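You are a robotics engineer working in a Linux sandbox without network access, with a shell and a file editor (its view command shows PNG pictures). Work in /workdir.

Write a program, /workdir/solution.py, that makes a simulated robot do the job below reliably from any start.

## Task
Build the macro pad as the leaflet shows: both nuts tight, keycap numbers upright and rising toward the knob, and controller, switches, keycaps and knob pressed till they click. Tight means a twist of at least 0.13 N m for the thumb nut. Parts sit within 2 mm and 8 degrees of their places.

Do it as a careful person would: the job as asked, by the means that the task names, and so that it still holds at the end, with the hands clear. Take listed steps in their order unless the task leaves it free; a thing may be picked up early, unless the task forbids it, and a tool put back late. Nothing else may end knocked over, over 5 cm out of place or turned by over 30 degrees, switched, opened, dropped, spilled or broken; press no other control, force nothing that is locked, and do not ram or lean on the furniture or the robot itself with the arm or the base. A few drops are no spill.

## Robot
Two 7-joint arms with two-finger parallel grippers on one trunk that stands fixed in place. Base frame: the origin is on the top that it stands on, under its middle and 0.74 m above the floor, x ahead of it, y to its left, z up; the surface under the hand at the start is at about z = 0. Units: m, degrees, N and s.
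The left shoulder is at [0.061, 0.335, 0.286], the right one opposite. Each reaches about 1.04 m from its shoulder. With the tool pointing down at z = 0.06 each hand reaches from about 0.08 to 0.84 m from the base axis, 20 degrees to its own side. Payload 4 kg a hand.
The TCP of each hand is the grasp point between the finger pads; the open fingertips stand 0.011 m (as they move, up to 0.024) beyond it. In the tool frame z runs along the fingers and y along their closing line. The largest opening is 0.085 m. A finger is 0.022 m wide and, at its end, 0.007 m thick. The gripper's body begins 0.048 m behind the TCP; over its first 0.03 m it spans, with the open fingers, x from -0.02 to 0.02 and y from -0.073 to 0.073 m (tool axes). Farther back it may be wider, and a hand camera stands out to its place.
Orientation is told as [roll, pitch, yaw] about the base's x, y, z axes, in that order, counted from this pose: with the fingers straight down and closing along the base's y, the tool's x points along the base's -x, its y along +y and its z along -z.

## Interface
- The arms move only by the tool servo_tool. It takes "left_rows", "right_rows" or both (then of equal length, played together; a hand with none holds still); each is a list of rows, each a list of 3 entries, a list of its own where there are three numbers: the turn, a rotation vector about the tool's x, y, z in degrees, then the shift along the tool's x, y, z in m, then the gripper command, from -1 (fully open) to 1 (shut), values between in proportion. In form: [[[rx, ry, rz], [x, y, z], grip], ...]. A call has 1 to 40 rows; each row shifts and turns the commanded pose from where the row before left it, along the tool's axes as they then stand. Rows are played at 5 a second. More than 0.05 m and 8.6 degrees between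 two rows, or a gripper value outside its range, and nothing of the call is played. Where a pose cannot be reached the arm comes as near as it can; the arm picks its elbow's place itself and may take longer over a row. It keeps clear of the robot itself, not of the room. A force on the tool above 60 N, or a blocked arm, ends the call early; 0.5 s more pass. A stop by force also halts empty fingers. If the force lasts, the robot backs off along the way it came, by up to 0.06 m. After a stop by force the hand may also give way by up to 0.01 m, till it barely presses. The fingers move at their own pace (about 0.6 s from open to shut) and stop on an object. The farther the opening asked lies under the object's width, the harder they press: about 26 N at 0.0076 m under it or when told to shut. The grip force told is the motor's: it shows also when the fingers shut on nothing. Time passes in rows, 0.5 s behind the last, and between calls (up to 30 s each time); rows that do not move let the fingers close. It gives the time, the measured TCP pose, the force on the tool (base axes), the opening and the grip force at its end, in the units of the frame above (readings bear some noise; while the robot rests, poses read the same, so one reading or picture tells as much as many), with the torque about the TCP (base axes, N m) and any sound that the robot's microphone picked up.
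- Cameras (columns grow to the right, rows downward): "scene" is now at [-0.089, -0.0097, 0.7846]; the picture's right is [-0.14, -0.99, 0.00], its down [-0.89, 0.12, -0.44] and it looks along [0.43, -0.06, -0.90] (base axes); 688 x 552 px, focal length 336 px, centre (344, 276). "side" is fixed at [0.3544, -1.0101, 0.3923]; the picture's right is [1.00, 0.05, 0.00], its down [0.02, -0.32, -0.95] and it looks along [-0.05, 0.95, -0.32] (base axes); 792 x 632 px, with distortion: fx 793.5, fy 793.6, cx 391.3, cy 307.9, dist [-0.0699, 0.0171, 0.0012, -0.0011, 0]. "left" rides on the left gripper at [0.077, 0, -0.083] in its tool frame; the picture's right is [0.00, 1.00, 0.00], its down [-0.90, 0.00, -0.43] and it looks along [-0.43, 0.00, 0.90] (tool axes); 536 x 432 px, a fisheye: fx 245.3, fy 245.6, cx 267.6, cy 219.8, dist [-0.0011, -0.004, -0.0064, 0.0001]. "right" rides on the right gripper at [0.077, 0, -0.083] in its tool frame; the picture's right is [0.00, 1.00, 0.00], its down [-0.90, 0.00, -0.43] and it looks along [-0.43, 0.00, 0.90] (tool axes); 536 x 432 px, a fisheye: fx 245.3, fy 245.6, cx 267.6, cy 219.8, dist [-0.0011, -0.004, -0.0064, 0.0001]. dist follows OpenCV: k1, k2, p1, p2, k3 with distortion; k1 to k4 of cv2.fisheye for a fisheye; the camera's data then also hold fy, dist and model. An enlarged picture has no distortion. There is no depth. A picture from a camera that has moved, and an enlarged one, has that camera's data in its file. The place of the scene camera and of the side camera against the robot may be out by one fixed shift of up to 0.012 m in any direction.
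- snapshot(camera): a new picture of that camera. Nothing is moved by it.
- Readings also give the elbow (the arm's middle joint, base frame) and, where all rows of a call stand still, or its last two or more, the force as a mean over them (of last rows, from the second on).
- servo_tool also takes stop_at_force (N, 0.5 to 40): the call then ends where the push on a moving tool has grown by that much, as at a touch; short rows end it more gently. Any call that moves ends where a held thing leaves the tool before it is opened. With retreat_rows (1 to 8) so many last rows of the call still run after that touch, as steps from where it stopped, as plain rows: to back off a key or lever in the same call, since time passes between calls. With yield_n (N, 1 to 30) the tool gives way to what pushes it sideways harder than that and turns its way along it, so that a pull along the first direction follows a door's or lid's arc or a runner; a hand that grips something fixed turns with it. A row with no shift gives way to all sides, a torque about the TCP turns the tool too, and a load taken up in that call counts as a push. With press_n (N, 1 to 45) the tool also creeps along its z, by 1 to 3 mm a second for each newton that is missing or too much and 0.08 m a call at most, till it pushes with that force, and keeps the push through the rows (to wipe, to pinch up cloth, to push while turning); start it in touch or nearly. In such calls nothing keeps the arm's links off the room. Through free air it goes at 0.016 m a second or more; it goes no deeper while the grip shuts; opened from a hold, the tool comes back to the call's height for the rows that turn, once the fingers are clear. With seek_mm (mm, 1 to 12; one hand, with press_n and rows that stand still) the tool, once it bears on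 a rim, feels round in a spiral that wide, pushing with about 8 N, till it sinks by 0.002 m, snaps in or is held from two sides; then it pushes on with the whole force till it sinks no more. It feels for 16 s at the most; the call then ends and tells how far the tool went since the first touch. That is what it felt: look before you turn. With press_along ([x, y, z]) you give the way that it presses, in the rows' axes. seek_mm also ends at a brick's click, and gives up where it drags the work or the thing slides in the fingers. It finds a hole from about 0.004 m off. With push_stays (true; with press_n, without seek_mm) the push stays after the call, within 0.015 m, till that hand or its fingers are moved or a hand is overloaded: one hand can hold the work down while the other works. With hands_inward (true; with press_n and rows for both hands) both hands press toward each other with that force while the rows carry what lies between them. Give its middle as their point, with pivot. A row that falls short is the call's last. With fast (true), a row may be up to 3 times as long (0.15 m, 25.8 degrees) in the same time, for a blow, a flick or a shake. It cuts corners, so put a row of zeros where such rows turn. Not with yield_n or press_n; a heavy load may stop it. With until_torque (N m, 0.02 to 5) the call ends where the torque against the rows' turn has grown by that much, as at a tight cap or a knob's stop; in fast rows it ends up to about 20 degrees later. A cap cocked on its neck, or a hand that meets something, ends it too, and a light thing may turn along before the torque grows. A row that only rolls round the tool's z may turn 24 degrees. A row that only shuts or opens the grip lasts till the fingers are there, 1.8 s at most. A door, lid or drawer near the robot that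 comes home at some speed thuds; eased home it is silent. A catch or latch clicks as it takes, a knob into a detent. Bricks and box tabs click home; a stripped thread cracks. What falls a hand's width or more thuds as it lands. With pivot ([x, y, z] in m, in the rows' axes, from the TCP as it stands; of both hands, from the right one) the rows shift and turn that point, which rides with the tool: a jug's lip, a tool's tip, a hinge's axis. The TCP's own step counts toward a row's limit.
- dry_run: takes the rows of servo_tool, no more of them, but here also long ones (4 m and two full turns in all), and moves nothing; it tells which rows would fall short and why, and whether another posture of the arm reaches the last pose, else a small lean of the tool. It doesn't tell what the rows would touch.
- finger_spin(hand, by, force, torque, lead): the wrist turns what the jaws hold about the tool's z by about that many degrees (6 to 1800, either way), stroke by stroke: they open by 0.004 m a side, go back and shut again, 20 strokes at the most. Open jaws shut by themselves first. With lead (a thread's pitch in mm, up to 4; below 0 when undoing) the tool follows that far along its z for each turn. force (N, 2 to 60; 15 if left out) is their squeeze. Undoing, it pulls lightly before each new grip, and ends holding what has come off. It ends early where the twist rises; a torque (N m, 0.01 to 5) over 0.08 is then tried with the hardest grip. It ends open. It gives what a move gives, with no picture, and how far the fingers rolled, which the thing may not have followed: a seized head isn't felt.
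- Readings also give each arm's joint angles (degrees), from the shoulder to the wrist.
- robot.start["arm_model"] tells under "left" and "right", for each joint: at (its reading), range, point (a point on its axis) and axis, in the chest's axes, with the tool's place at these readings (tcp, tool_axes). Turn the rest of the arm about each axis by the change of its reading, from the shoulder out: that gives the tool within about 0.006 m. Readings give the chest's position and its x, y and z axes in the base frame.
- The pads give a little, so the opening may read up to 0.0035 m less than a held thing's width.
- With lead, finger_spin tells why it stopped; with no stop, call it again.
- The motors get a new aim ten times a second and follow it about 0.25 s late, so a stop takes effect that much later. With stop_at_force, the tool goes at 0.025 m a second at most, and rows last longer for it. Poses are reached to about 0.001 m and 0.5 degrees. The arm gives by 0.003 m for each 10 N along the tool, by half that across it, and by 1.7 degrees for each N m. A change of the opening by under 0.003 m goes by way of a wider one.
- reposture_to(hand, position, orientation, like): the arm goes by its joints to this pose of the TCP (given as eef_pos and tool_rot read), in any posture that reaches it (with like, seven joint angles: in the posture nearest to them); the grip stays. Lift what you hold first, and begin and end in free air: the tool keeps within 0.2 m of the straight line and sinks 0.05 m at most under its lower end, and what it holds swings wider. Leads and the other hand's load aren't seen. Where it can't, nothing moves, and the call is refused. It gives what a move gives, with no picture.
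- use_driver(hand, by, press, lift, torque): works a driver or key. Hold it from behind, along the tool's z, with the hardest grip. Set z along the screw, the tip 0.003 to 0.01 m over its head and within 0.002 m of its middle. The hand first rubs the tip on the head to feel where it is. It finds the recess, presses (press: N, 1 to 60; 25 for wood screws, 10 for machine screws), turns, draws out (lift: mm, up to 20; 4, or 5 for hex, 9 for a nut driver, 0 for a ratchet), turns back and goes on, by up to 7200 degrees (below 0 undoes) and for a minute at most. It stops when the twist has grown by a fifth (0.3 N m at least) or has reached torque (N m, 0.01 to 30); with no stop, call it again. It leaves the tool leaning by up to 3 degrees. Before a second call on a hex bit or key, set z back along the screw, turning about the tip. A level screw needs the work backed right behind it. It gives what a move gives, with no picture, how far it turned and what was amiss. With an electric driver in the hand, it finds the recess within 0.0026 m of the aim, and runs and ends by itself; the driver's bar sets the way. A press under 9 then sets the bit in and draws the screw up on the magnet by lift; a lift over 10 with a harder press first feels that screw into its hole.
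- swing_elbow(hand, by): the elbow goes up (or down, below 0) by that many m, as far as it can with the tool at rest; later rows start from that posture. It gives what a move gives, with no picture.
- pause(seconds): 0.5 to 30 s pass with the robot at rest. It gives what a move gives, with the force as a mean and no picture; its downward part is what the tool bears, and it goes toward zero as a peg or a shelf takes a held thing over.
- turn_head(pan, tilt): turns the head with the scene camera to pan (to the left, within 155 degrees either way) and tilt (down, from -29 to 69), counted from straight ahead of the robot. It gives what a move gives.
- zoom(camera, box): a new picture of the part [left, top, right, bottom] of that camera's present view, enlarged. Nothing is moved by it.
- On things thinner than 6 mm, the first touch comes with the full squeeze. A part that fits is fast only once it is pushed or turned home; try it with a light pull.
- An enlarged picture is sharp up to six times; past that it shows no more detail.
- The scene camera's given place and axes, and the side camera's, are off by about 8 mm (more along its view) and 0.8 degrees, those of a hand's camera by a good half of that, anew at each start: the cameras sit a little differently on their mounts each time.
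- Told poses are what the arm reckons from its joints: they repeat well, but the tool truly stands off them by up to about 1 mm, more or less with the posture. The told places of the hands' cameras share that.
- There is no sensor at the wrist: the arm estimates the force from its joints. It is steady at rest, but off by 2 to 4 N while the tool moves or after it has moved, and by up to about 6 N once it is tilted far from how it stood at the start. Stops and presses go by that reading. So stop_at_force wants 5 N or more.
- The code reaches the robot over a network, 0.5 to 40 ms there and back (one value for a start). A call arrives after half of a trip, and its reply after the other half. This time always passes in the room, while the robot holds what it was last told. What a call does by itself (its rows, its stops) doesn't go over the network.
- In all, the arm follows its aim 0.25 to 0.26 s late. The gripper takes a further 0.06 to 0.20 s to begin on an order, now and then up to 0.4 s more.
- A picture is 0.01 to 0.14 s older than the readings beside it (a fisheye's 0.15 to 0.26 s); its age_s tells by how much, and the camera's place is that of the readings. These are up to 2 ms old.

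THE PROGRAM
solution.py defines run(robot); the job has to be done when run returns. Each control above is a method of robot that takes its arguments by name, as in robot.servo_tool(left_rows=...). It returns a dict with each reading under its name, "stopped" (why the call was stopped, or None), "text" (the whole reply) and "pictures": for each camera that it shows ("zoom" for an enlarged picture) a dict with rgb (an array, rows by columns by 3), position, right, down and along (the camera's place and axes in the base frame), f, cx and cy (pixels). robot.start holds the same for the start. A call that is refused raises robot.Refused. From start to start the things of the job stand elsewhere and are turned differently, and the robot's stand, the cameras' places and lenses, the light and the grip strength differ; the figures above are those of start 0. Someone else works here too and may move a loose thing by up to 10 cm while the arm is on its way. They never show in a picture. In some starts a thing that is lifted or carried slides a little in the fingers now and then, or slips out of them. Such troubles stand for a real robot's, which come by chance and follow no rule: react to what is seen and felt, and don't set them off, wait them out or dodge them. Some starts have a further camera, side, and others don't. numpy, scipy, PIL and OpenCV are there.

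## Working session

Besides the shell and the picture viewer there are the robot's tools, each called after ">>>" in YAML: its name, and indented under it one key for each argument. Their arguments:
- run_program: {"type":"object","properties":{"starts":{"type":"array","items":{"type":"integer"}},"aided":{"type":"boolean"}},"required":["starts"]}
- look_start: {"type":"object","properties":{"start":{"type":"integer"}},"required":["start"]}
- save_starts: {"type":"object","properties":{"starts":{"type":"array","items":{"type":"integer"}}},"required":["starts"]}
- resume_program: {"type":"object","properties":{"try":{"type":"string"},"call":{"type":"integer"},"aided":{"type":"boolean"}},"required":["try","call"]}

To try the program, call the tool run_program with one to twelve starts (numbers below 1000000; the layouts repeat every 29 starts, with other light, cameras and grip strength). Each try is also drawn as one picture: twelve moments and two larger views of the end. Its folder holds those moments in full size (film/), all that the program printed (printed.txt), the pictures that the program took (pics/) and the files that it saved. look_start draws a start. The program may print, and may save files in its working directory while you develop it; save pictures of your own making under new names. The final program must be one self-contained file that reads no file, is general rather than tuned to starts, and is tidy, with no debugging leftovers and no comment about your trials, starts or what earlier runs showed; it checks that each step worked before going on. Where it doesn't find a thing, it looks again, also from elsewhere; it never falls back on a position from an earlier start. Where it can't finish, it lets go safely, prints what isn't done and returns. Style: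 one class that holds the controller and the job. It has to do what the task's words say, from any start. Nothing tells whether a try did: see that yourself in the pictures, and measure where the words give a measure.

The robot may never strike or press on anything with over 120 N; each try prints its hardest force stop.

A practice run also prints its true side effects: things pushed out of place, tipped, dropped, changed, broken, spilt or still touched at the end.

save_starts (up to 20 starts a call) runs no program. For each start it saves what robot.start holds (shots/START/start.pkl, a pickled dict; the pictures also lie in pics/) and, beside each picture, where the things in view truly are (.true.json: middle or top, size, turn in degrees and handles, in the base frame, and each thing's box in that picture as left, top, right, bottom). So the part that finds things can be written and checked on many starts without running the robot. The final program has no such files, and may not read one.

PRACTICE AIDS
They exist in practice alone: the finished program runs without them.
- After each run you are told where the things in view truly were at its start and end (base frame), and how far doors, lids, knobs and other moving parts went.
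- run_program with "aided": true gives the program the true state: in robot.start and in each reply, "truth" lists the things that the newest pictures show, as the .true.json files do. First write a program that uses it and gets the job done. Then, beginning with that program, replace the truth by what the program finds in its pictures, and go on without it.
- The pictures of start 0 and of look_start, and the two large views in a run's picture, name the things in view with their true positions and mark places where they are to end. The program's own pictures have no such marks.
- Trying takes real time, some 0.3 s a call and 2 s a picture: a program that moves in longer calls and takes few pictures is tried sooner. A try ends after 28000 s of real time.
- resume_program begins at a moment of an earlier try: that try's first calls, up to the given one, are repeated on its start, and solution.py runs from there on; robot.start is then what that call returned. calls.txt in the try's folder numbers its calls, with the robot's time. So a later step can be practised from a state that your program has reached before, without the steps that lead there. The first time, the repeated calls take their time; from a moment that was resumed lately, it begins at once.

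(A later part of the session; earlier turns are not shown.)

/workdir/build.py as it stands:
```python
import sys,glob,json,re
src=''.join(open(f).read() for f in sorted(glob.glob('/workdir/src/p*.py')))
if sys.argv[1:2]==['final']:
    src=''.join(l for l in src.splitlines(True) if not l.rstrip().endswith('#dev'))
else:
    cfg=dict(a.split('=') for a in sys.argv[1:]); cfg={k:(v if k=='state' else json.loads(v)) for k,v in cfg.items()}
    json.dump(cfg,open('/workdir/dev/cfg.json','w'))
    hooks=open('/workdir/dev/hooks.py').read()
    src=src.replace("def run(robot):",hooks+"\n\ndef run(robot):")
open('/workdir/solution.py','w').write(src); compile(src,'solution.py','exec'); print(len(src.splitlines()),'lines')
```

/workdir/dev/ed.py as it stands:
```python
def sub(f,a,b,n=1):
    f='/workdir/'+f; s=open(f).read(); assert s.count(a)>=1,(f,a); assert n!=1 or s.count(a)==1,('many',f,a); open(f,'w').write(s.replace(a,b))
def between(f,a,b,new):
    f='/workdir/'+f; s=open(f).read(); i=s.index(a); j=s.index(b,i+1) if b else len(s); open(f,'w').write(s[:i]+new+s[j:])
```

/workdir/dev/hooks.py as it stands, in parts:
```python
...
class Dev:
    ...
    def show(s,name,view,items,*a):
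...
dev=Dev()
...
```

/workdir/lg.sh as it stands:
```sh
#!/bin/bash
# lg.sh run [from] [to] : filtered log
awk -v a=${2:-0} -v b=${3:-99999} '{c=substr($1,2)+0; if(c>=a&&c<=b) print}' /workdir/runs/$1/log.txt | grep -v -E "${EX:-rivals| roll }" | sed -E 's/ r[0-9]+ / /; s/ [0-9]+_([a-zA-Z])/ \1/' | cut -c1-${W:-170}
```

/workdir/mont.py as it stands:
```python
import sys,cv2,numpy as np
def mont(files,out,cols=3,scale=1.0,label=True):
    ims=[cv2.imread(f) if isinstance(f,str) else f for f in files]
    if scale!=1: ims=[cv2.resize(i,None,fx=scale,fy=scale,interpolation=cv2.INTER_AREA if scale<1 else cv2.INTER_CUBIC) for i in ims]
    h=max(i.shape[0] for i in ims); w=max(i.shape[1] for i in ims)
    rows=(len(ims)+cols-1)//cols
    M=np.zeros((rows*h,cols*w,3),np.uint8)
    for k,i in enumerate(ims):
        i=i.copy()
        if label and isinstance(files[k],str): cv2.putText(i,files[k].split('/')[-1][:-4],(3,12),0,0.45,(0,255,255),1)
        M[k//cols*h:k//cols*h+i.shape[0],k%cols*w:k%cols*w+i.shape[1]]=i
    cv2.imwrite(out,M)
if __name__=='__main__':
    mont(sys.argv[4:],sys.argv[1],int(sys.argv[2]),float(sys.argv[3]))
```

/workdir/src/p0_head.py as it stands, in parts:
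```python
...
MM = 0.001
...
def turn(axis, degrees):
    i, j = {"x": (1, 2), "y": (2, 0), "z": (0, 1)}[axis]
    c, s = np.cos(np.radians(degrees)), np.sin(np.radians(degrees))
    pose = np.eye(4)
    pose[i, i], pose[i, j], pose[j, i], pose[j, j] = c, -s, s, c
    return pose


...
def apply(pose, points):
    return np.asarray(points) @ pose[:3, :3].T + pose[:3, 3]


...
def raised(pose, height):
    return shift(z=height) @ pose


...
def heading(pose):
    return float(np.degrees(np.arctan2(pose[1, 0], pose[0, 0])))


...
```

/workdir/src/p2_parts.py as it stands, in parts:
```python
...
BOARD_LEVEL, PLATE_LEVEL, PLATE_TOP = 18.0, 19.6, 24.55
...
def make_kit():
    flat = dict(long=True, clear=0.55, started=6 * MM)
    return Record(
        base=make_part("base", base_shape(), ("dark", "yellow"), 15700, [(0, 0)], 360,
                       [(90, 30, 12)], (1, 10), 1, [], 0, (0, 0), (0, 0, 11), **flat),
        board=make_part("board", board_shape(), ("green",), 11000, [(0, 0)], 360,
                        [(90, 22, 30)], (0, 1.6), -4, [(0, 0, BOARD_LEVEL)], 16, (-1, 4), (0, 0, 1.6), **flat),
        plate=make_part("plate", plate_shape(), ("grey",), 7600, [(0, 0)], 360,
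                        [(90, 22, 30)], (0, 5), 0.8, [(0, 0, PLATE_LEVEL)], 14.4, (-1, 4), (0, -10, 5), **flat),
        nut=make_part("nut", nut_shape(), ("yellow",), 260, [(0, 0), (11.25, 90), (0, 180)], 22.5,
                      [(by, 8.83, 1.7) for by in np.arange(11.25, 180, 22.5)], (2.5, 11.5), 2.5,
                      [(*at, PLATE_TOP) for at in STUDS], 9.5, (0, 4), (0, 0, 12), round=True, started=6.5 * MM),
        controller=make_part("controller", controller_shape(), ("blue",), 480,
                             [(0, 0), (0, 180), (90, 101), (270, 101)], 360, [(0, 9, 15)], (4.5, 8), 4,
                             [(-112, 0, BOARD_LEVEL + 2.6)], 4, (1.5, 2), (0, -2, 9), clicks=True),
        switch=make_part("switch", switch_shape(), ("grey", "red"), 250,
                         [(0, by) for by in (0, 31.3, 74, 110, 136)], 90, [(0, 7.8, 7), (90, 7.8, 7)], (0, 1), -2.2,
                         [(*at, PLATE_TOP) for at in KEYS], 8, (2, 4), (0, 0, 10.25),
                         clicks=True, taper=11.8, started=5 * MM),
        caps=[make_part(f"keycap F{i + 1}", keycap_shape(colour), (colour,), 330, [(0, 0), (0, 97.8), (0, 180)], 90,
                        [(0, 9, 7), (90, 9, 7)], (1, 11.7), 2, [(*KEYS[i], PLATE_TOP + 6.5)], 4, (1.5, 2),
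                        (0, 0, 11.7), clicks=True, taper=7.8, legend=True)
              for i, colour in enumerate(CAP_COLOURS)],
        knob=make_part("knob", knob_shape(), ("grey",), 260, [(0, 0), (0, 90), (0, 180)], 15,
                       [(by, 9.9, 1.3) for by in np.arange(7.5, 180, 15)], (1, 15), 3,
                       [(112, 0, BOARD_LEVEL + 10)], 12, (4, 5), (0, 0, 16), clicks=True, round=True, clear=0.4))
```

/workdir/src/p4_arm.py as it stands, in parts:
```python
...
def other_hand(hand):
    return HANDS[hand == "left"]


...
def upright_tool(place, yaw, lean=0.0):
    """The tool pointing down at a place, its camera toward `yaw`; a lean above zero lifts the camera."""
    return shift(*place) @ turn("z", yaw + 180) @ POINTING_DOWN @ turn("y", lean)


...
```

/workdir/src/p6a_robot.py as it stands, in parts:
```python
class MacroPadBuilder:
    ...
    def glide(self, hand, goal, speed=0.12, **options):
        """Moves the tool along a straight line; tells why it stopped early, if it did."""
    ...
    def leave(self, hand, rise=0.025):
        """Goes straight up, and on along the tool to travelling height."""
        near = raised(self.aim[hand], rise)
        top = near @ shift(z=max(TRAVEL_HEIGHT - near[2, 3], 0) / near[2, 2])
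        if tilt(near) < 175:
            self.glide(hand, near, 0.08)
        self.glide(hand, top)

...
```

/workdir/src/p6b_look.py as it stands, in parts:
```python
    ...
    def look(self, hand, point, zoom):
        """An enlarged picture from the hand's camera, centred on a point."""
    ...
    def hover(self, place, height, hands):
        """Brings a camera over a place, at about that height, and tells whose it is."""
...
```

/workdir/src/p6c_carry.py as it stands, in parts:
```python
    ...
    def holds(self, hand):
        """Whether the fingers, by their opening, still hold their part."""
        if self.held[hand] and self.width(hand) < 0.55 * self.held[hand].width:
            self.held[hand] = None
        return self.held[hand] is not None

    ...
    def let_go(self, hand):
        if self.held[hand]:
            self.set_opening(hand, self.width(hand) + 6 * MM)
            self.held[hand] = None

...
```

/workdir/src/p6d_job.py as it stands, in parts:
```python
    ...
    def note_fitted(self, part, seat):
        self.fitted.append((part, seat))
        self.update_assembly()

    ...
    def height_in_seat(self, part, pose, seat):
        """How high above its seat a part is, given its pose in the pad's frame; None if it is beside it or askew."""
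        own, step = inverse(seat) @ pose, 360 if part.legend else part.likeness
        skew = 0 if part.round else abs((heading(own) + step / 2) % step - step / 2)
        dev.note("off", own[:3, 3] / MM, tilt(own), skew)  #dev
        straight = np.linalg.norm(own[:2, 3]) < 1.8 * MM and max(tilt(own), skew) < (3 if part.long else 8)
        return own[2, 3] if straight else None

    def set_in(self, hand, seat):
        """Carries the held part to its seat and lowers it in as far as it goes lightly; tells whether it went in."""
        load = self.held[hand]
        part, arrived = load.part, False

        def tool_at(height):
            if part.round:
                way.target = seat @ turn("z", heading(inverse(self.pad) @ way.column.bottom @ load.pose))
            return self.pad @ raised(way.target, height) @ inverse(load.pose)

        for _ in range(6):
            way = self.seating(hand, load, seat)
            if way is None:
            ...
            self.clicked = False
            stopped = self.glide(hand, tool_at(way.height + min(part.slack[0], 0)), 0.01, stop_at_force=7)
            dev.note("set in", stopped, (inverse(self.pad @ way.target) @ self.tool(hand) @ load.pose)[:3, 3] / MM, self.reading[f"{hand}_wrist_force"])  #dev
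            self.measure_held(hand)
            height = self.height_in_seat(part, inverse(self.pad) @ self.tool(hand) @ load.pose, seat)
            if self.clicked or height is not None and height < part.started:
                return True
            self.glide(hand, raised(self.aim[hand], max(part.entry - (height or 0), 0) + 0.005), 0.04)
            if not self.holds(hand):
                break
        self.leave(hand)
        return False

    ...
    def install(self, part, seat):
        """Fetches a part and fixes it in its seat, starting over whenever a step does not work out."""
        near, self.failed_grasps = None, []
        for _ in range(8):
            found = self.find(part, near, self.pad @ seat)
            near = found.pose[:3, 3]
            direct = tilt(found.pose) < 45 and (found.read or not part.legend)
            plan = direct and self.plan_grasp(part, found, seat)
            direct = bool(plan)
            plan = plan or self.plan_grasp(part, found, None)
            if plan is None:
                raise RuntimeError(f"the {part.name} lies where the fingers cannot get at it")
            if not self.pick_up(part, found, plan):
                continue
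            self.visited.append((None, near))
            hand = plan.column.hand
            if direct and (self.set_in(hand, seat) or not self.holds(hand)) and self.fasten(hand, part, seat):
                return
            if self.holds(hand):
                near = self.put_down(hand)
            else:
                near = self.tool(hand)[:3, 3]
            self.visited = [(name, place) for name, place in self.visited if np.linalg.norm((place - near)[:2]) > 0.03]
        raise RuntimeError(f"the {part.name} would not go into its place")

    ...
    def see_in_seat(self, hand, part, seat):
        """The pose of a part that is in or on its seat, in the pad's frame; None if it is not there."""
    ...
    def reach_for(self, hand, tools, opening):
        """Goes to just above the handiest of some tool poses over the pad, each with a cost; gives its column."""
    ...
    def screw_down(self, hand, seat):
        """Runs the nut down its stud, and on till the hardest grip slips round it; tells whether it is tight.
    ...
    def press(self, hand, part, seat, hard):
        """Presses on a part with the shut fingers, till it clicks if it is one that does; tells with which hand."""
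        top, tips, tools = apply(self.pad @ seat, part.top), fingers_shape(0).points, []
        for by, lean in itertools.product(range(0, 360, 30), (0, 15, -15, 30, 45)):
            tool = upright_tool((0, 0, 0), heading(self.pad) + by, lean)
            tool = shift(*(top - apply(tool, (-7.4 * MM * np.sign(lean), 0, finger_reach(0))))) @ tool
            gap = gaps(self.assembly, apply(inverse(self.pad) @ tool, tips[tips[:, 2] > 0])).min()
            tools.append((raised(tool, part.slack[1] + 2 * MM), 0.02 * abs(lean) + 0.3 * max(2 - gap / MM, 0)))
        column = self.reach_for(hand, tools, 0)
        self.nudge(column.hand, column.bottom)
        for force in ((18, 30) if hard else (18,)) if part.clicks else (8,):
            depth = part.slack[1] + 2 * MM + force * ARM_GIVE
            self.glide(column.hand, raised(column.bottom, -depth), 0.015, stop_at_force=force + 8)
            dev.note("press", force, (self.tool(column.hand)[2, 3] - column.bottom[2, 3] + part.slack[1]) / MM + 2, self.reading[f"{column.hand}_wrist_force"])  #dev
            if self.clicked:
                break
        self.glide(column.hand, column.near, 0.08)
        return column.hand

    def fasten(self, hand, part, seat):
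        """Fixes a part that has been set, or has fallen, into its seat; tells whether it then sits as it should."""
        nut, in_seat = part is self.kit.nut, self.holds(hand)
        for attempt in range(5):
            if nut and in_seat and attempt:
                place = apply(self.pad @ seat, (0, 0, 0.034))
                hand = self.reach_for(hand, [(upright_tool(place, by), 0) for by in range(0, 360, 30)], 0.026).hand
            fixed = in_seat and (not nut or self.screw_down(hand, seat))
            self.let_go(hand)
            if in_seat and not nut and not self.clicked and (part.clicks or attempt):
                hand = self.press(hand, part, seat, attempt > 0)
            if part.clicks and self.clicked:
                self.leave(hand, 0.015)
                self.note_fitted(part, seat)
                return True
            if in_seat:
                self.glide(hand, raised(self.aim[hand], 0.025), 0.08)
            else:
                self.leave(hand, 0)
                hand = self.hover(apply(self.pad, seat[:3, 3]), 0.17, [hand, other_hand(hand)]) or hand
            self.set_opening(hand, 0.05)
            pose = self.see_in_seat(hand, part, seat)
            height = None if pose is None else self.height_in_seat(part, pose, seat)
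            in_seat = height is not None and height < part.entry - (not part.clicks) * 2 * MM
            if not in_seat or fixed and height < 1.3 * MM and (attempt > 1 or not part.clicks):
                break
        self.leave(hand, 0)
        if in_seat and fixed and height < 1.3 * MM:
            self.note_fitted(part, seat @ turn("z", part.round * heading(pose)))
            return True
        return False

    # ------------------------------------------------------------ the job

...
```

View /tmp/m.png

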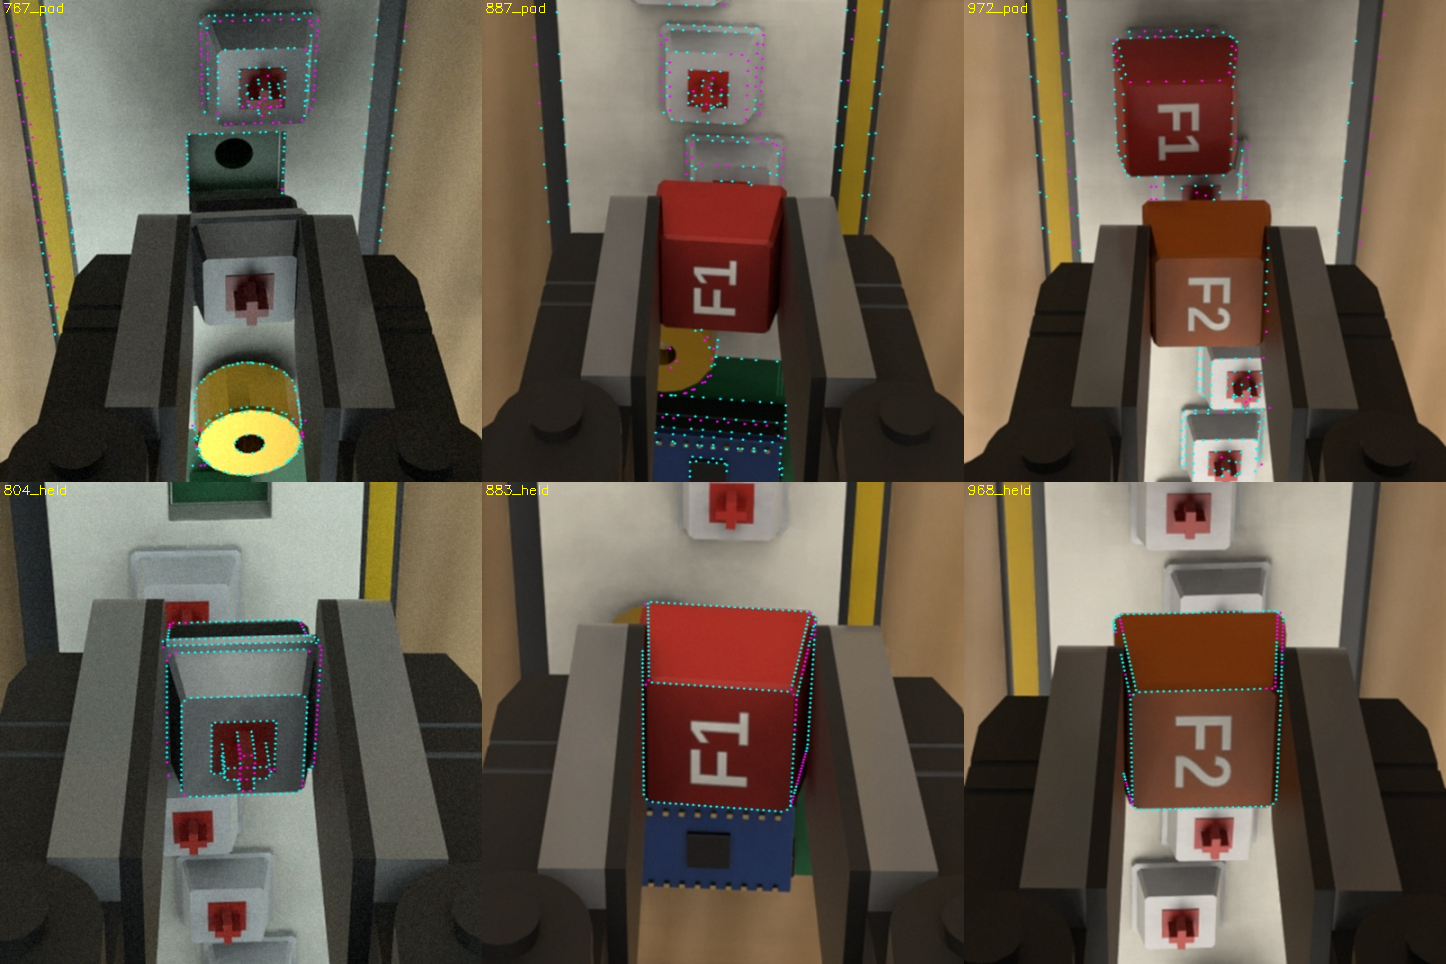

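```bash
cd /workdir; cat > /tmp/e1.py <<'EOF'
exec(open('dev/ed.py').read())
sub('src/p6d_job.py',"for force in ((18, 30) if hard else (18,)) if part.clicks else (8,):","for force in ((24, 34) if hard else (24,)) if part.clicks else (8,):")
between('src/p6d_job.py',"    def fasten(","    # ------------------------------------------------------------ the job",'''    def fasten(self, hand, part, seat):
        """Fixes a part that has been set, or has fallen, into its seat; tells whether it then sits as it should."""
        nut, in_seat = part is self.kit.nut, self.holds(hand)
        for attempt in range(5):
            if nut and in_seat and attempt:
                place = apply(self.pad @ seat, (0, 0, 0.034))
                hand = self.reach_for(hand, [(upright_tool(place, by), 0) for by in range(0, 360, 30)], 0.026).hand
            fixed = in_seat and (not nut or self.screw_down(hand, seat))
            self.let_go(hand)
            if in_seat and not nut and (part.clicks or attempt):
                hand = self.press(hand, part, seat, attempt > 0)
            else:
                self.glide(hand, raised(self.aim[hand], 0.025), 0.08)
            self.opening[hand] = 0.05
            self.leave(hand, 0)
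            if not in_seat:
                hand = self.hover(apply(self.pad, seat[:3, 3]), 0.17, [hand, other_hand(hand)]) or hand
            pose = self.see_in_seat(hand, part, seat)
            height = None if pose is None else self.height_in_seat(part, pose, seat)
            in_seat = height is not None and height < part.entry - (not part.clicks) * 2 * MM
            flush = in_seat and height < 1.4 * MM
            if part.clicks and self.clicked and fixed:
                done = flush or not in_seat or attempt > 1
            else:
                done = flush and fixed and (attempt > 1 or not part.clicks)
            if done:
                self.note_fitted(part, seat @ turn("z", heading(pose) if nut else 0))
                return True
            if not in_seat:
                break
        return False

''')
sub('src/p6d_job.py',"        part, arrived = load.part, False\n","        part, arrived, misses = load.part, False, 0\n")
sub('src/p6d_job.py',"            if not self.holds(hand):\n                break\n        self.leave(hand)\n        return False","            misses += 1\n            if misses == 3 or not self.holds(hand):\n                break\n        self.leave(hand)\n        return False")
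sub('src/p6d_job.py',"        near, self.failed_grasps = None, []\n","        near, self.failed_grasps, self.clicked = None, [], False\n")
EOF
python3 /tmp/e1.py; cat >> dev/exp.py <<'EOF'
def exp9(b):
    k=b.kit; b.install(k.knob,k.knob.seats[0])
    h=b.hover(apply(b.pad,(0.112,0,0.03)),0.17,['right','left']); dev.show('knobfinal',b.look(h,apply(b.pad,(0.112,0,0.035)),5),[(k.knob.model,b.pad@k.knob.seats[0])])
EOF
python3 build.py state=/workdir/runs/019_start2/state_985.pkl exp=9
```

```text
1764 lines
```

>>> resume_program:
  try: "019_start2"
  call: 985

```text
start 2: the program ran to its end; ended at 1286 s after 58 calls; force stops 0; side effects: none; picture: runs/023_start2/film.png
truly, at the start (base frame, m): macro pad base middle [0.269, -0.031, 0.017], turned -89.0 degrees; circuit board middle [0.39, 0.079, 0.023], turned -90.0 degrees; switch plate middle [0.353, -0.165, 0.014], turned -90.0 degrees; thumb nut middle [0.38, -0.402, 0.006], turned 149.0 degrees; thumb nut middle [0.094, -0.075, 0.006], turned -163.0 degrees; blue controller middle [0.203, 0.372, 0.006], turned -133.0 degrees; key switch middle [0.131, -0.124, 0.008], turned -101.0 degrees; key switch middle [0.2, 0.103, 0.008], turned 51.0 degrees; key switch middle [0.352, 0.229, 0.008], turned 49.0 degrees; key switch middle [0.162, 0.139, 0.008], turned 2.0 degrees; key switch middle [0.169, -0.035, 0.008], turned 113.0 degrees; key switch middle [0.199, 0.051, 0.008], turned 45.0 degrees; red keycap middle [0.326, -0.303, 0.006], turned -67.0 degrees; orange keycap middle [0.385, -0.305, 0.006], turned 6.0 degrees; yellow keycap middle [0.193, -0.358, 0.006], turned -113.0 degrees; green keycap middle [0.463, -0.342, 0.006], turned -71.0 degrees
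truly, at the end (base frame, m): macro pad base middle [0.266, -0.026, 0.017], turned -87.0 degrees; circuit board middle [0.266, -0.026, 0.029], turned -87.0 degrees; switch plate middle [0.266, -0.026, 0.022], turned -87.0 degrees; thumb nut middle [0.274, -0.102, 0.03], turned -177.0 degrees; thumb nut middle [0.267, 0.05, 0.03], turned -153.0 degrees; blue controller middle [0.261, 0.086, 0.026], turned -87.0 degrees; key switch middle [0.273, -0.035, 0.026], turned 92.0 degrees; key switch middle [0.271, -0.054, 0.028], turned 93.0 degrees; key switch middle [0.266, -0.074, 0.026], turned -87.0 degrees; key switch middle [0.263, 0.002, 0.026], turned -87.0 degrees; key switch middle [0.269, -0.017, 0.026], turned -86.0 degrees; red keycap middle [0.258, 0.021, 0.037], turned -87.0 degrees; orange keycap middle [0.263, 0.002, 0.037], turned -87.0 degrees; yellow keycap middle [0.193, -0.358, 0.006], turned -113.0 degrees; green keycap middle [0.463, -0.342, 0.006], turned -71.0 degrees; blue keycap middle [0.199, -0.172, 0.006], turned -74.0 degrees
Not fitted: keycap F4, keycap F5, keycap F6, knob.
```

```bash
cd /workdir; ./lg.sh 023_start2; cd runs/023_start2/dbg; python3 /workdir/mont.py /tmp/m.png 4 0.7 $(ls *.jpg | sort -n)
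```

```text
c989 t1221 knob 0.638 0.806 0.921 [465.9 -233.7 0.5] yaw -3.5 tilt 0.3
c989 t1221 grasp right (172.500 258.965 0) 0.000 0.687 0.003 0.353 0.022 [13 30 -0 109 -0 40 -114]
c993 t1227 close 0.612 [466.1 -233.8 0.3] yaw -3.7 tilt 0.0
c995 t1230 down None [0.23 0.41 0.02] (2.400 0.800 0.600)
c996 t1231 shut 0.019 28.300 (2.500 0.900 0.800)
c1000 t1234 held 0.658 [-0.33 -0.35 0.15] [0.57 -0.25 0.19] 0.019
c1000 t1234 seating 0.243 0.004 0.050 [42 19 -0 132 -0 30 -121] 179.142
c1003 t1237 held 0.775 [0.06 0.09 0.14] [-0.15 0.17 -0.03] 0.019
c1007 t1240 held 0.795 [0.15 -0.20 -0.38] [-0.07 -0.02 0.28] 0.019
c1007 t1240 pad 0.548 [0.69 1.42 0.19] [265.9 -24.8 0.2] yaw -87.2 tilt 0.1
c1009 t1243 set in None [-0.08 -0.17 4.05] (1.800 0.100 -0.100)
c1011 t1244 held 0.785 [-0.06 0.24 0.33] [0.12 -0.05 -0.07] 0.019
c1011 t1244 off [0.06 -0.08 3.93] 0.150 0
c1016 t1249 TEXT servo_tool (heard: snap)
c1016 t1249 press 24 0.373 (-0.600 -1.300 21.600)
c1020 t1252 pad 0.576 [-0.16 0.29 -0.60] [265.7 -24.5 -0.4] yaw -87.3 tilt 0.2
c1020 t1252 seated 0.809 [0.4 0.5 2.2] yaw 2.2 tilt 0.1
c1020 t1252 off [0.43 0.46 2.20] 0.143 0
c1024 t1258 press 24 1.294 (0.500 -4.600 22.700)
c1028 t1261 pad 0.584 [-0.06 0.11 -0.01] [265.6 -24.4 -0.4] yaw -87.3 tilt 0.2
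c1028 t1261 seated 0.807 [0.5 0.5 2.2] yaw 2.0 tilt 0.1
c1028 t1261 off [0.45 0.47 2.21] 0.144 0
c1032 t1266 press 24 1.431 (0.200 -2.100 22.100)
c1036 t1269 pad 0.585 [0.01 -0.07 -0.01] [265.6 -24.4 -0.4] yaw -87.4 tilt 0.2
c1036 t1269 seated 0.809 [0.4 0.5 2.2] yaw 3.1 tilt 0.2
c1036 t1269 off [0.43 0.48 2.21] 0.175 0
c1039 t1272 knobfinal
```

View /tmp/m.png

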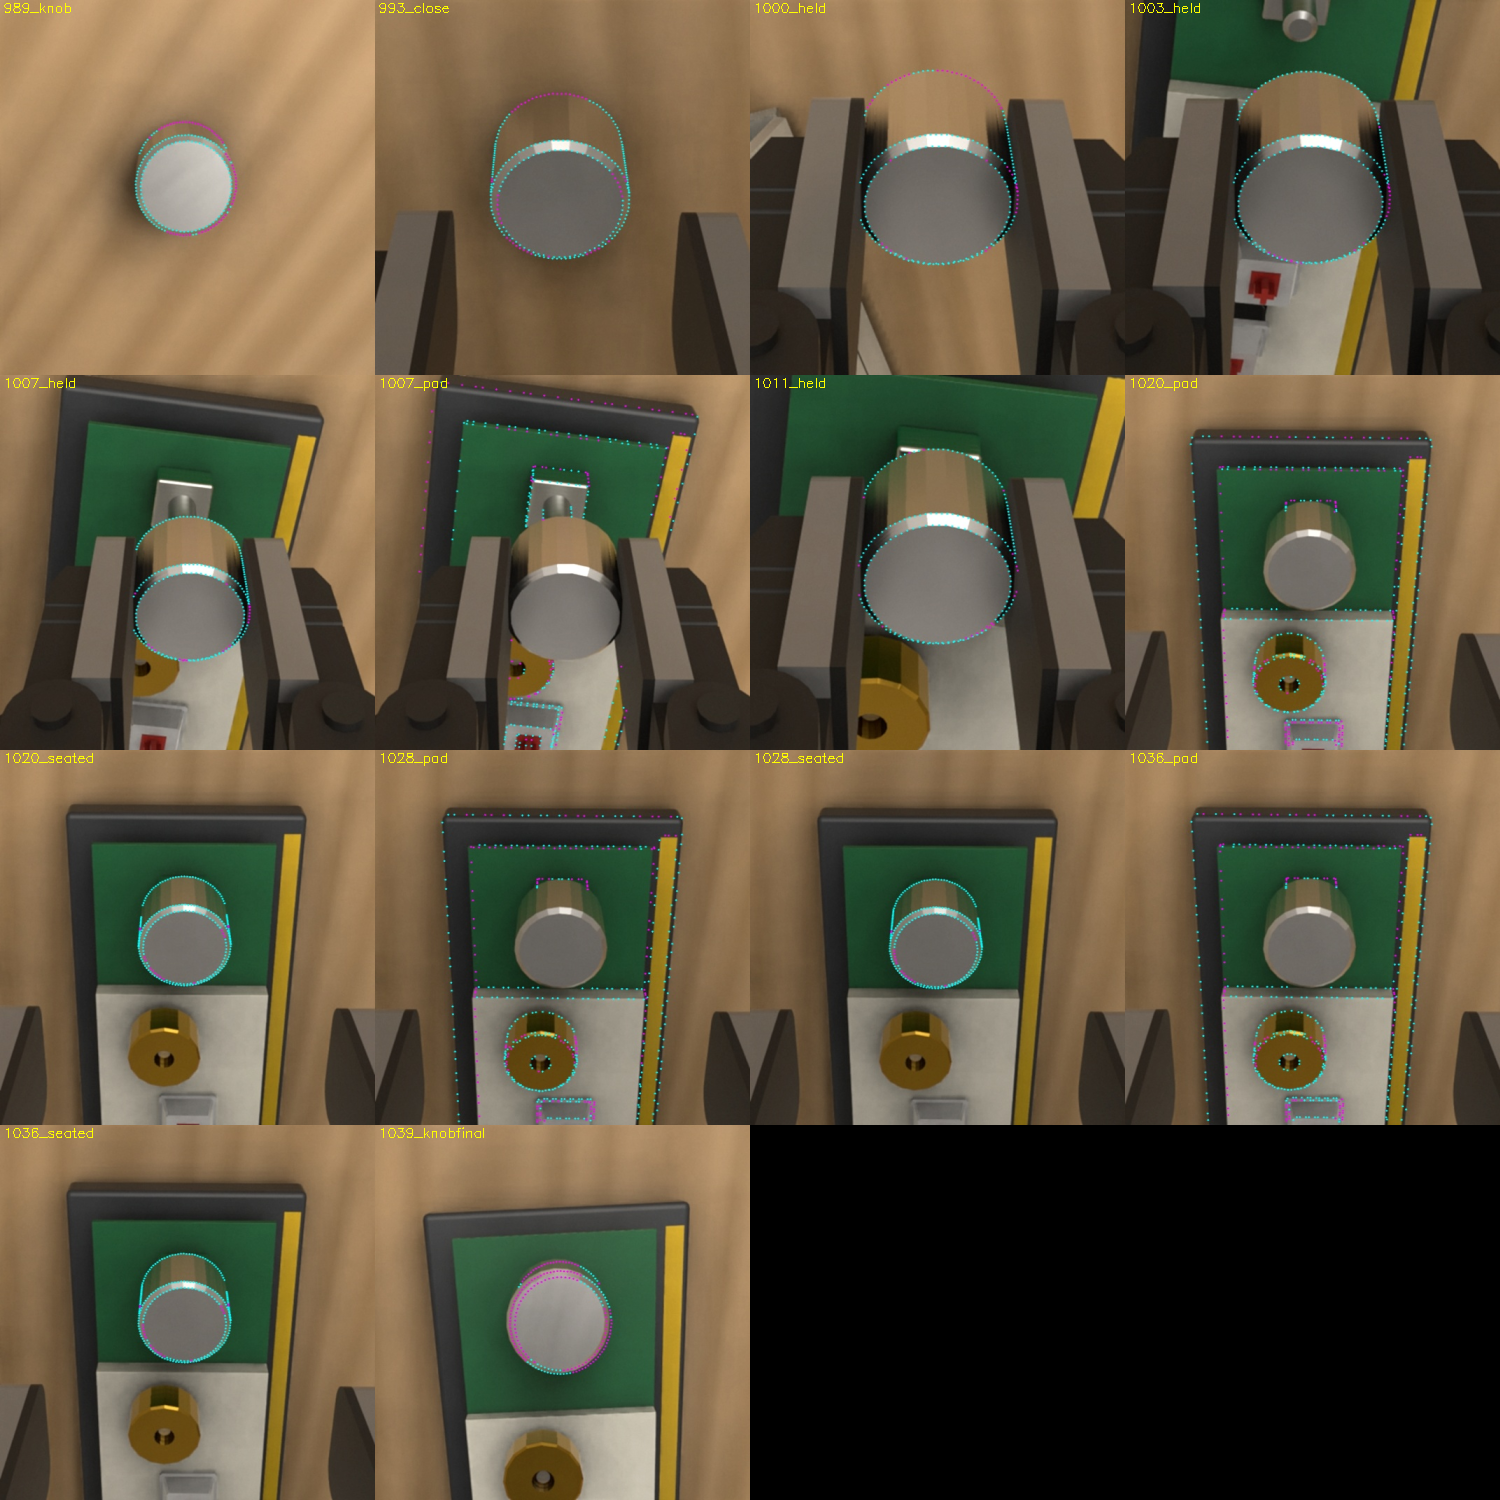

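```bash
cd /workdir; cat > /tmp/e1.py <<'EOF'
exec(open('dev/ed.py').read())
sub('src/p2_parts.py',"[(112, 0, BOARD_LEVEL + 10)], 12, (4, 5),","[(112, 0, BOARD_LEVEL + 12)], 10, (2.5, 3.5),")
EOF
python3 /tmp/e1.py; python3 build.py
```

```text
1764 lines
```

>>> run_program:
  starts: [0,1]

```text
start 0: the program ran to its end; ended at 206 s after 122 calls; force stops 0; side effects: none; picture: runs/024_start0/film.png
truly, at the start (base frame, m): macro pad base middle [0.133, -0.042, 0.017], turned -107.0 degrees; circuit board middle [0.299, -0.033, 0.018], turned 73.0 degrees; switch plate middle [0.359, -0.217, 0.014], turned -86.0 degrees; thumb nut middle [0.386, -0.333, 0.006], turned 161.0 degrees; thumb nut middle [0.488, -0.302, 0.006], turned -116.0 degrees; blue controller middle [0.43, 0.23, 0.006], turned 130.0 degrees; key switch middle [0.247, 0.158, 0.008], turned 179.0 degrees; key switch middle [0.056, 0.197, 0.008], turned -34.0 degrees; key switch middle [0.548, 0.287, 0.008], turned 10.0 degrees; key switch middle [0.229, 0.236, 0.02], turned 126.0 degrees; key switch middle [0.179, 0.16, 0.008], turned -19.0 degrees; key switch middle [0.219, 0.118, 0.008], turned 138.0 degrees; red keycap middle [0.287, -0.187, 0.006], turned -81.0 degrees; orange keycap middle [0.211, -0.36, 0.006], turned -110.0 degrees; yellow keycap middle [0.227, -0.217, 0.006], turned -123.0 degrees; green keycap middle [0.355, -0.106, 0.006], turned 79.0 degrees
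truly, at the end (base frame, m): macro pad base middle [0.133, -0.042, 0.017], turned -107.0 degrees; circuit board middle [0.296, -0.032, 0.017], turned 74.0 degrees; switch plate middle [0.359, -0.217, 0.014], turned -86.0 degrees; thumb nut middle [0.386, -0.333, 0.006], turned 161.0 degrees; thumb nut middle [0.488, -0.302, 0.006], turned -116.0 degrees; blue controller middle [0.43, 0.23, 0.006], turned 130.0 degrees; key switch middle [0.247, 0.158, 0.008], turned 179.0 degrees; key switch middle [0.056, 0.197, 0.008], turned -34.0 degrees; key switch middle [0.548, 0.287, 0.008], turned 10.0 degrees; key switch middle [0.229, 0.236, 0.02], turned 126.0 degrees; key switch middle [0.179, 0.16, 0.008], turned -19.0 degrees; key switch middle [0.219, 0.118, 0.008], turned 138.0 degrees; red keycap middle [0.287, -0.187, 0.006], turned -81.0 degrees; orange keycap middle [0.211, -0.36, 0.006], turned -110.0 degrees; yellow keycap middle [0.227, -0.217, 0.006], turned -123.0 degrees; green keycap middle [0.355, -0.106, 0.006], turned 79.0 degrees
Cannot go on: the board would not go into its place.
Not fitted: board, plate, nut, nut, controller, switch, switch, switch, switch, switch, switch, keycap F1, keycap F2, keycap F3, keycap F4, keycap F5, keycap F6, knob.

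start 1: the program ran to its end; ended at 43 s after 27 calls; force stops 0; side effects: none; picture: runs/024_start1/film.png
truly, at the start (base frame, m): macro pad base middle [0.292, -0.004, 0.017], turned -84.0 degrees; circuit board middle [0.199, 0.134, 0.011], turned 88.0 degrees; switch plate middle [0.403, -0.092, 0.014], turned -103.0 degrees; thumb nut middle [0.282, -0.173, 0.006], turned -90.0 degrees; thumb nut middle [0.403, -0.266, 0.006], turned 112.0 degrees; blue controller middle [0.266, 0.374, 0.006], turned 22.0 degrees; key switch middle [0.435, 0.047, 0.008], turned 34.0 degrees; key switch middle [0.197, -0.128, 0.008], turned -54.0 degrees; key switch middle [0.347, 0.228, 0.02], turned -16.0 degrees; key switch middle [0.355, 0.411, 0.008], turned -17.0 degrees; key switch middle [0.165, -0.053, 0.008], turned 132.0 degrees; key switch middle [0.462, 0.307, 0.008], turned -46.0 degrees; red keycap middle [0.218, -0.22, 0.006], turned -86.0 degrees; orange keycap middle [0.275, -0.291, 0.006], turned -87.0 degrees; yellow keycap middle [0.425, -0.227, 0.006], turned -85.0 degrees; green keycap middle [0.258, -0.343, 0.006], turned 92.0 degrees
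truly, at the end (base frame, m): macro pad base middle [0.292, -0.004, 0.017], turned -84.0 degrees; circuit board middle [0.199, 0.134, 0.011], turned 88.0 degrees; switch plate middle [0.403, -0.092, 0.014], turned -103.0 degrees; thumb nut middle [0.282, -0.173, 0.006], turned -90.0 degrees; thumb nut middle [0.403, -0.266, 0.006], turned 112.0 degrees; blue controller middle [0.266, 0.374, 0.006], turned 22.0 degrees; key switch middle [0.435, 0.047, 0.008], turned 34.0 degrees; key switch middle [0.197, -0.128, 0.008], turned -54.0 degrees; key switch middle [0.347, 0.228, 0.02], turned -16.0 degrees; key switch middle [0.355, 0.411, 0.008], turned -17.0 degrees; key switch middle [0.165, -0.053, 0.008], turned 132.0 degrees; key switch middle [0.462, 0.307, 0.008], turned -46.0 degrees; red keycap middle [0.218, -0.22, 0.006], turned -86.0 degrees; orange keycap middle [0.275, -0.291, 0.006], turned -87.0 degrees; yellow keycap middle [0.425, -0.227, 0.006], turned -85.0 degrees; green keycap middle [0.258, -0.343, 0.006], turned 92.0 degrees
Cannot go on: the board lies where the fingers cannot get at it.
Not fitted: board, plate, nut, nut, controller, switch, switch, switch, switch, switch, switch, keycap F1, keycap F2, keycap F3, keycap F4, keycap F5, keycap F6, knob.
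```

```bash
cd /workdir; ./lg.sh 024_start0 | head -40; ./lg.sh 024_start1; stat -c '%y %n' runs/024_start*/log.txt runs/024_start*/solution.py; cd runs/024_start0/dbg; python3 /workdir/mont.py /tmp/m.png 3 0.9 $(ls *.jpg | sort -n | sed -n 3,7p) $(ls ../../024_start1/dbg/*board.jpg)
```

```text
c4 t6 pads_left 0.852 [2.39 -2.40 2.82]
c8 t14 pads_right 0.877 [-1.58 -0.26 0.86]
c20 t24 base 0.831 0.653 0.734 [135.4 -42.4 0.1] yaw -107.1 tilt 0.9
c20 t24 scene error [-6.22 14.04]
c20 t24 ===== 0 board
c23 t30 board 0.852 0.728 0.754 [303.8 -35.2 7.2] yaw 72.6 tilt 16.2
c23 t30 grasp left (90 72.286 -19) -0.006 0.338 2.549 4.157 0.020 [42 29 0 118 -36 30 -84]
c28 t46 close 0.933 [302.8 -35.0 7.6] yaw 72.9 tilt 17.2
c30 t48 down stopped in row 6 (left [0.11 -1.00 6.06] (0.000 -0.700 1.600)
c35 t54 board 0.793 0.672 0.678 [297.3 -33.7 5.7] yaw 74.4 tilt 15.8
c35 t54 grasp left (90 254.312 20) 0.002 0.370 1.743 3.223 0.018 [41 28 0 120 -40 29 99]
c39 t66 close 0.656 [298.8 -36.2 4.7] yaw 74.5 tilt 14.4
c44 t70 down stopped in row 5 (left [0.43 -0.52 8.81] (1.000 0.500 1.300)
c49 t76 board 0.854 0.676 0.691 [298.7 -31.9 5.4] yaw 74.6 tilt 14.5
c49 t76 grasp left (90 74.524 -31) -0.008 0.227 3.708 4.809 0.017 [31 30 0 126 -65 33 -47]
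c53 t85 close 0.906 [299.6 -33.2 6.5] yaw 74.6 tilt 16.7
c55 t88 down stopped in row 5 (left [0.06 0.12 7.15] (-1.000 0.300 0.400)
c60 t95 board 0.829 0.689 0.716 [298.0 -34.3 6.2] yaw 74.5 tilt 14.9
c60 t95 grasp left (90 254.454 31) 0.006 0.228 3.903 5.330 0.018 [32 30 0 126 -65 33 133]
c64 t110 close 0.658 [299.4 -35.9 5.6] yaw 74.5 tilt 15.4
c66 t112 down stopped in row 4 (left [0.55 0.37 8.24] (-0.600 1.200 1.000)
c71 t119 board 0.864 0.679 0.708 [299.9 -33.8 6.0] yaw 74.5 tilt 14.9
c71 t119 grasp left (90 254.384 30) 0.006 0.260 5.302 6.446 0.017 [32 30 0 125 -63 32 130]
c75 t126 close 0.931 [300.3 -32.4 5.8] yaw 74.5 tilt 15.9
c77 t128 down stopped in row 5 (left [0.60 -0.52 8.22] (0.600 0.800 1.000)
c82 t135 board 0.863 0.680 0.707 [300.2 -33.8 6.0] yaw 74.5 tilt 15.4
c82 t135 grasp left (90 74.381 -30) -0.006 0.260 6.559 7.851 0.017 [32 30 0 125 -63 33 -50]
c86 t149 close 0.900 [299.7 -33.8 6.4] yaw 74.6 tilt 16.7
c90 t153 down stopped in row 4 (left [0.24 0.58 7.43] (1.600 0.200 1.100)
c95 t160 board 0.802 0.675 0.685 [297.4 -33.8 5.8] yaw 74.4 tilt 15.2
c95 t160 grasp left (90 74.352 -31) -0.006 0.228 6.618 7.523 0.017 [32 30 0 126 -65 33 -47]
c99 t167 close 0.908 [299.9 -33.5 6.6] yaw 74.6 tilt 16.7
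c104 t172 down stopped in row 5 (left [0.57 -0.04 6.95] (0.700 1.400 1.500)
c109 t179 board 0.819 0.684 0.714 [298.0 -34.2 6.2] yaw 74.5 tilt 14.6
c109 t179 grasp left (90 254.420 31) 0.008 0.227 6.909 8.419 0.018 [32 30 0 125 -65 33 132]
c113 t194 close 0.933 [300.2 -32.4 5.6] yaw 74.5 tilt 15.5
c115 t196 down stopped in row 5 (left [0.32 -0.30 8.22] (0.600 0.700 0.500)
c4 t5 pads_left 0.891 [1.58 3.39 0.43]
c8 t22 pads_right 0.842 [-4.90 -4.56 9.08]
c20 t30 base 0.820 0.669 0.761 [292.8 -4.2 -0.3] yaw -84.3 tilt 0.7
c20 t30 scene error [7.23 9.84]
c20 t30 ===== 0 board
c23 t36 board 0.845 0.573 0.581 [199.0 133.8 -1.4] yaw 87.7 tilt 0.3
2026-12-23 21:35:18.471724188 +0000 runs/024_start0/log.txt
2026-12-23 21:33:00.503210534 +0000 runs/024_start1/log.txt
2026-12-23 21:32:16.675308437 +0000 runs/024_start0/solution.py
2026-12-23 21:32:17.930323985 +0000 runs/024_start1/solution.py
```

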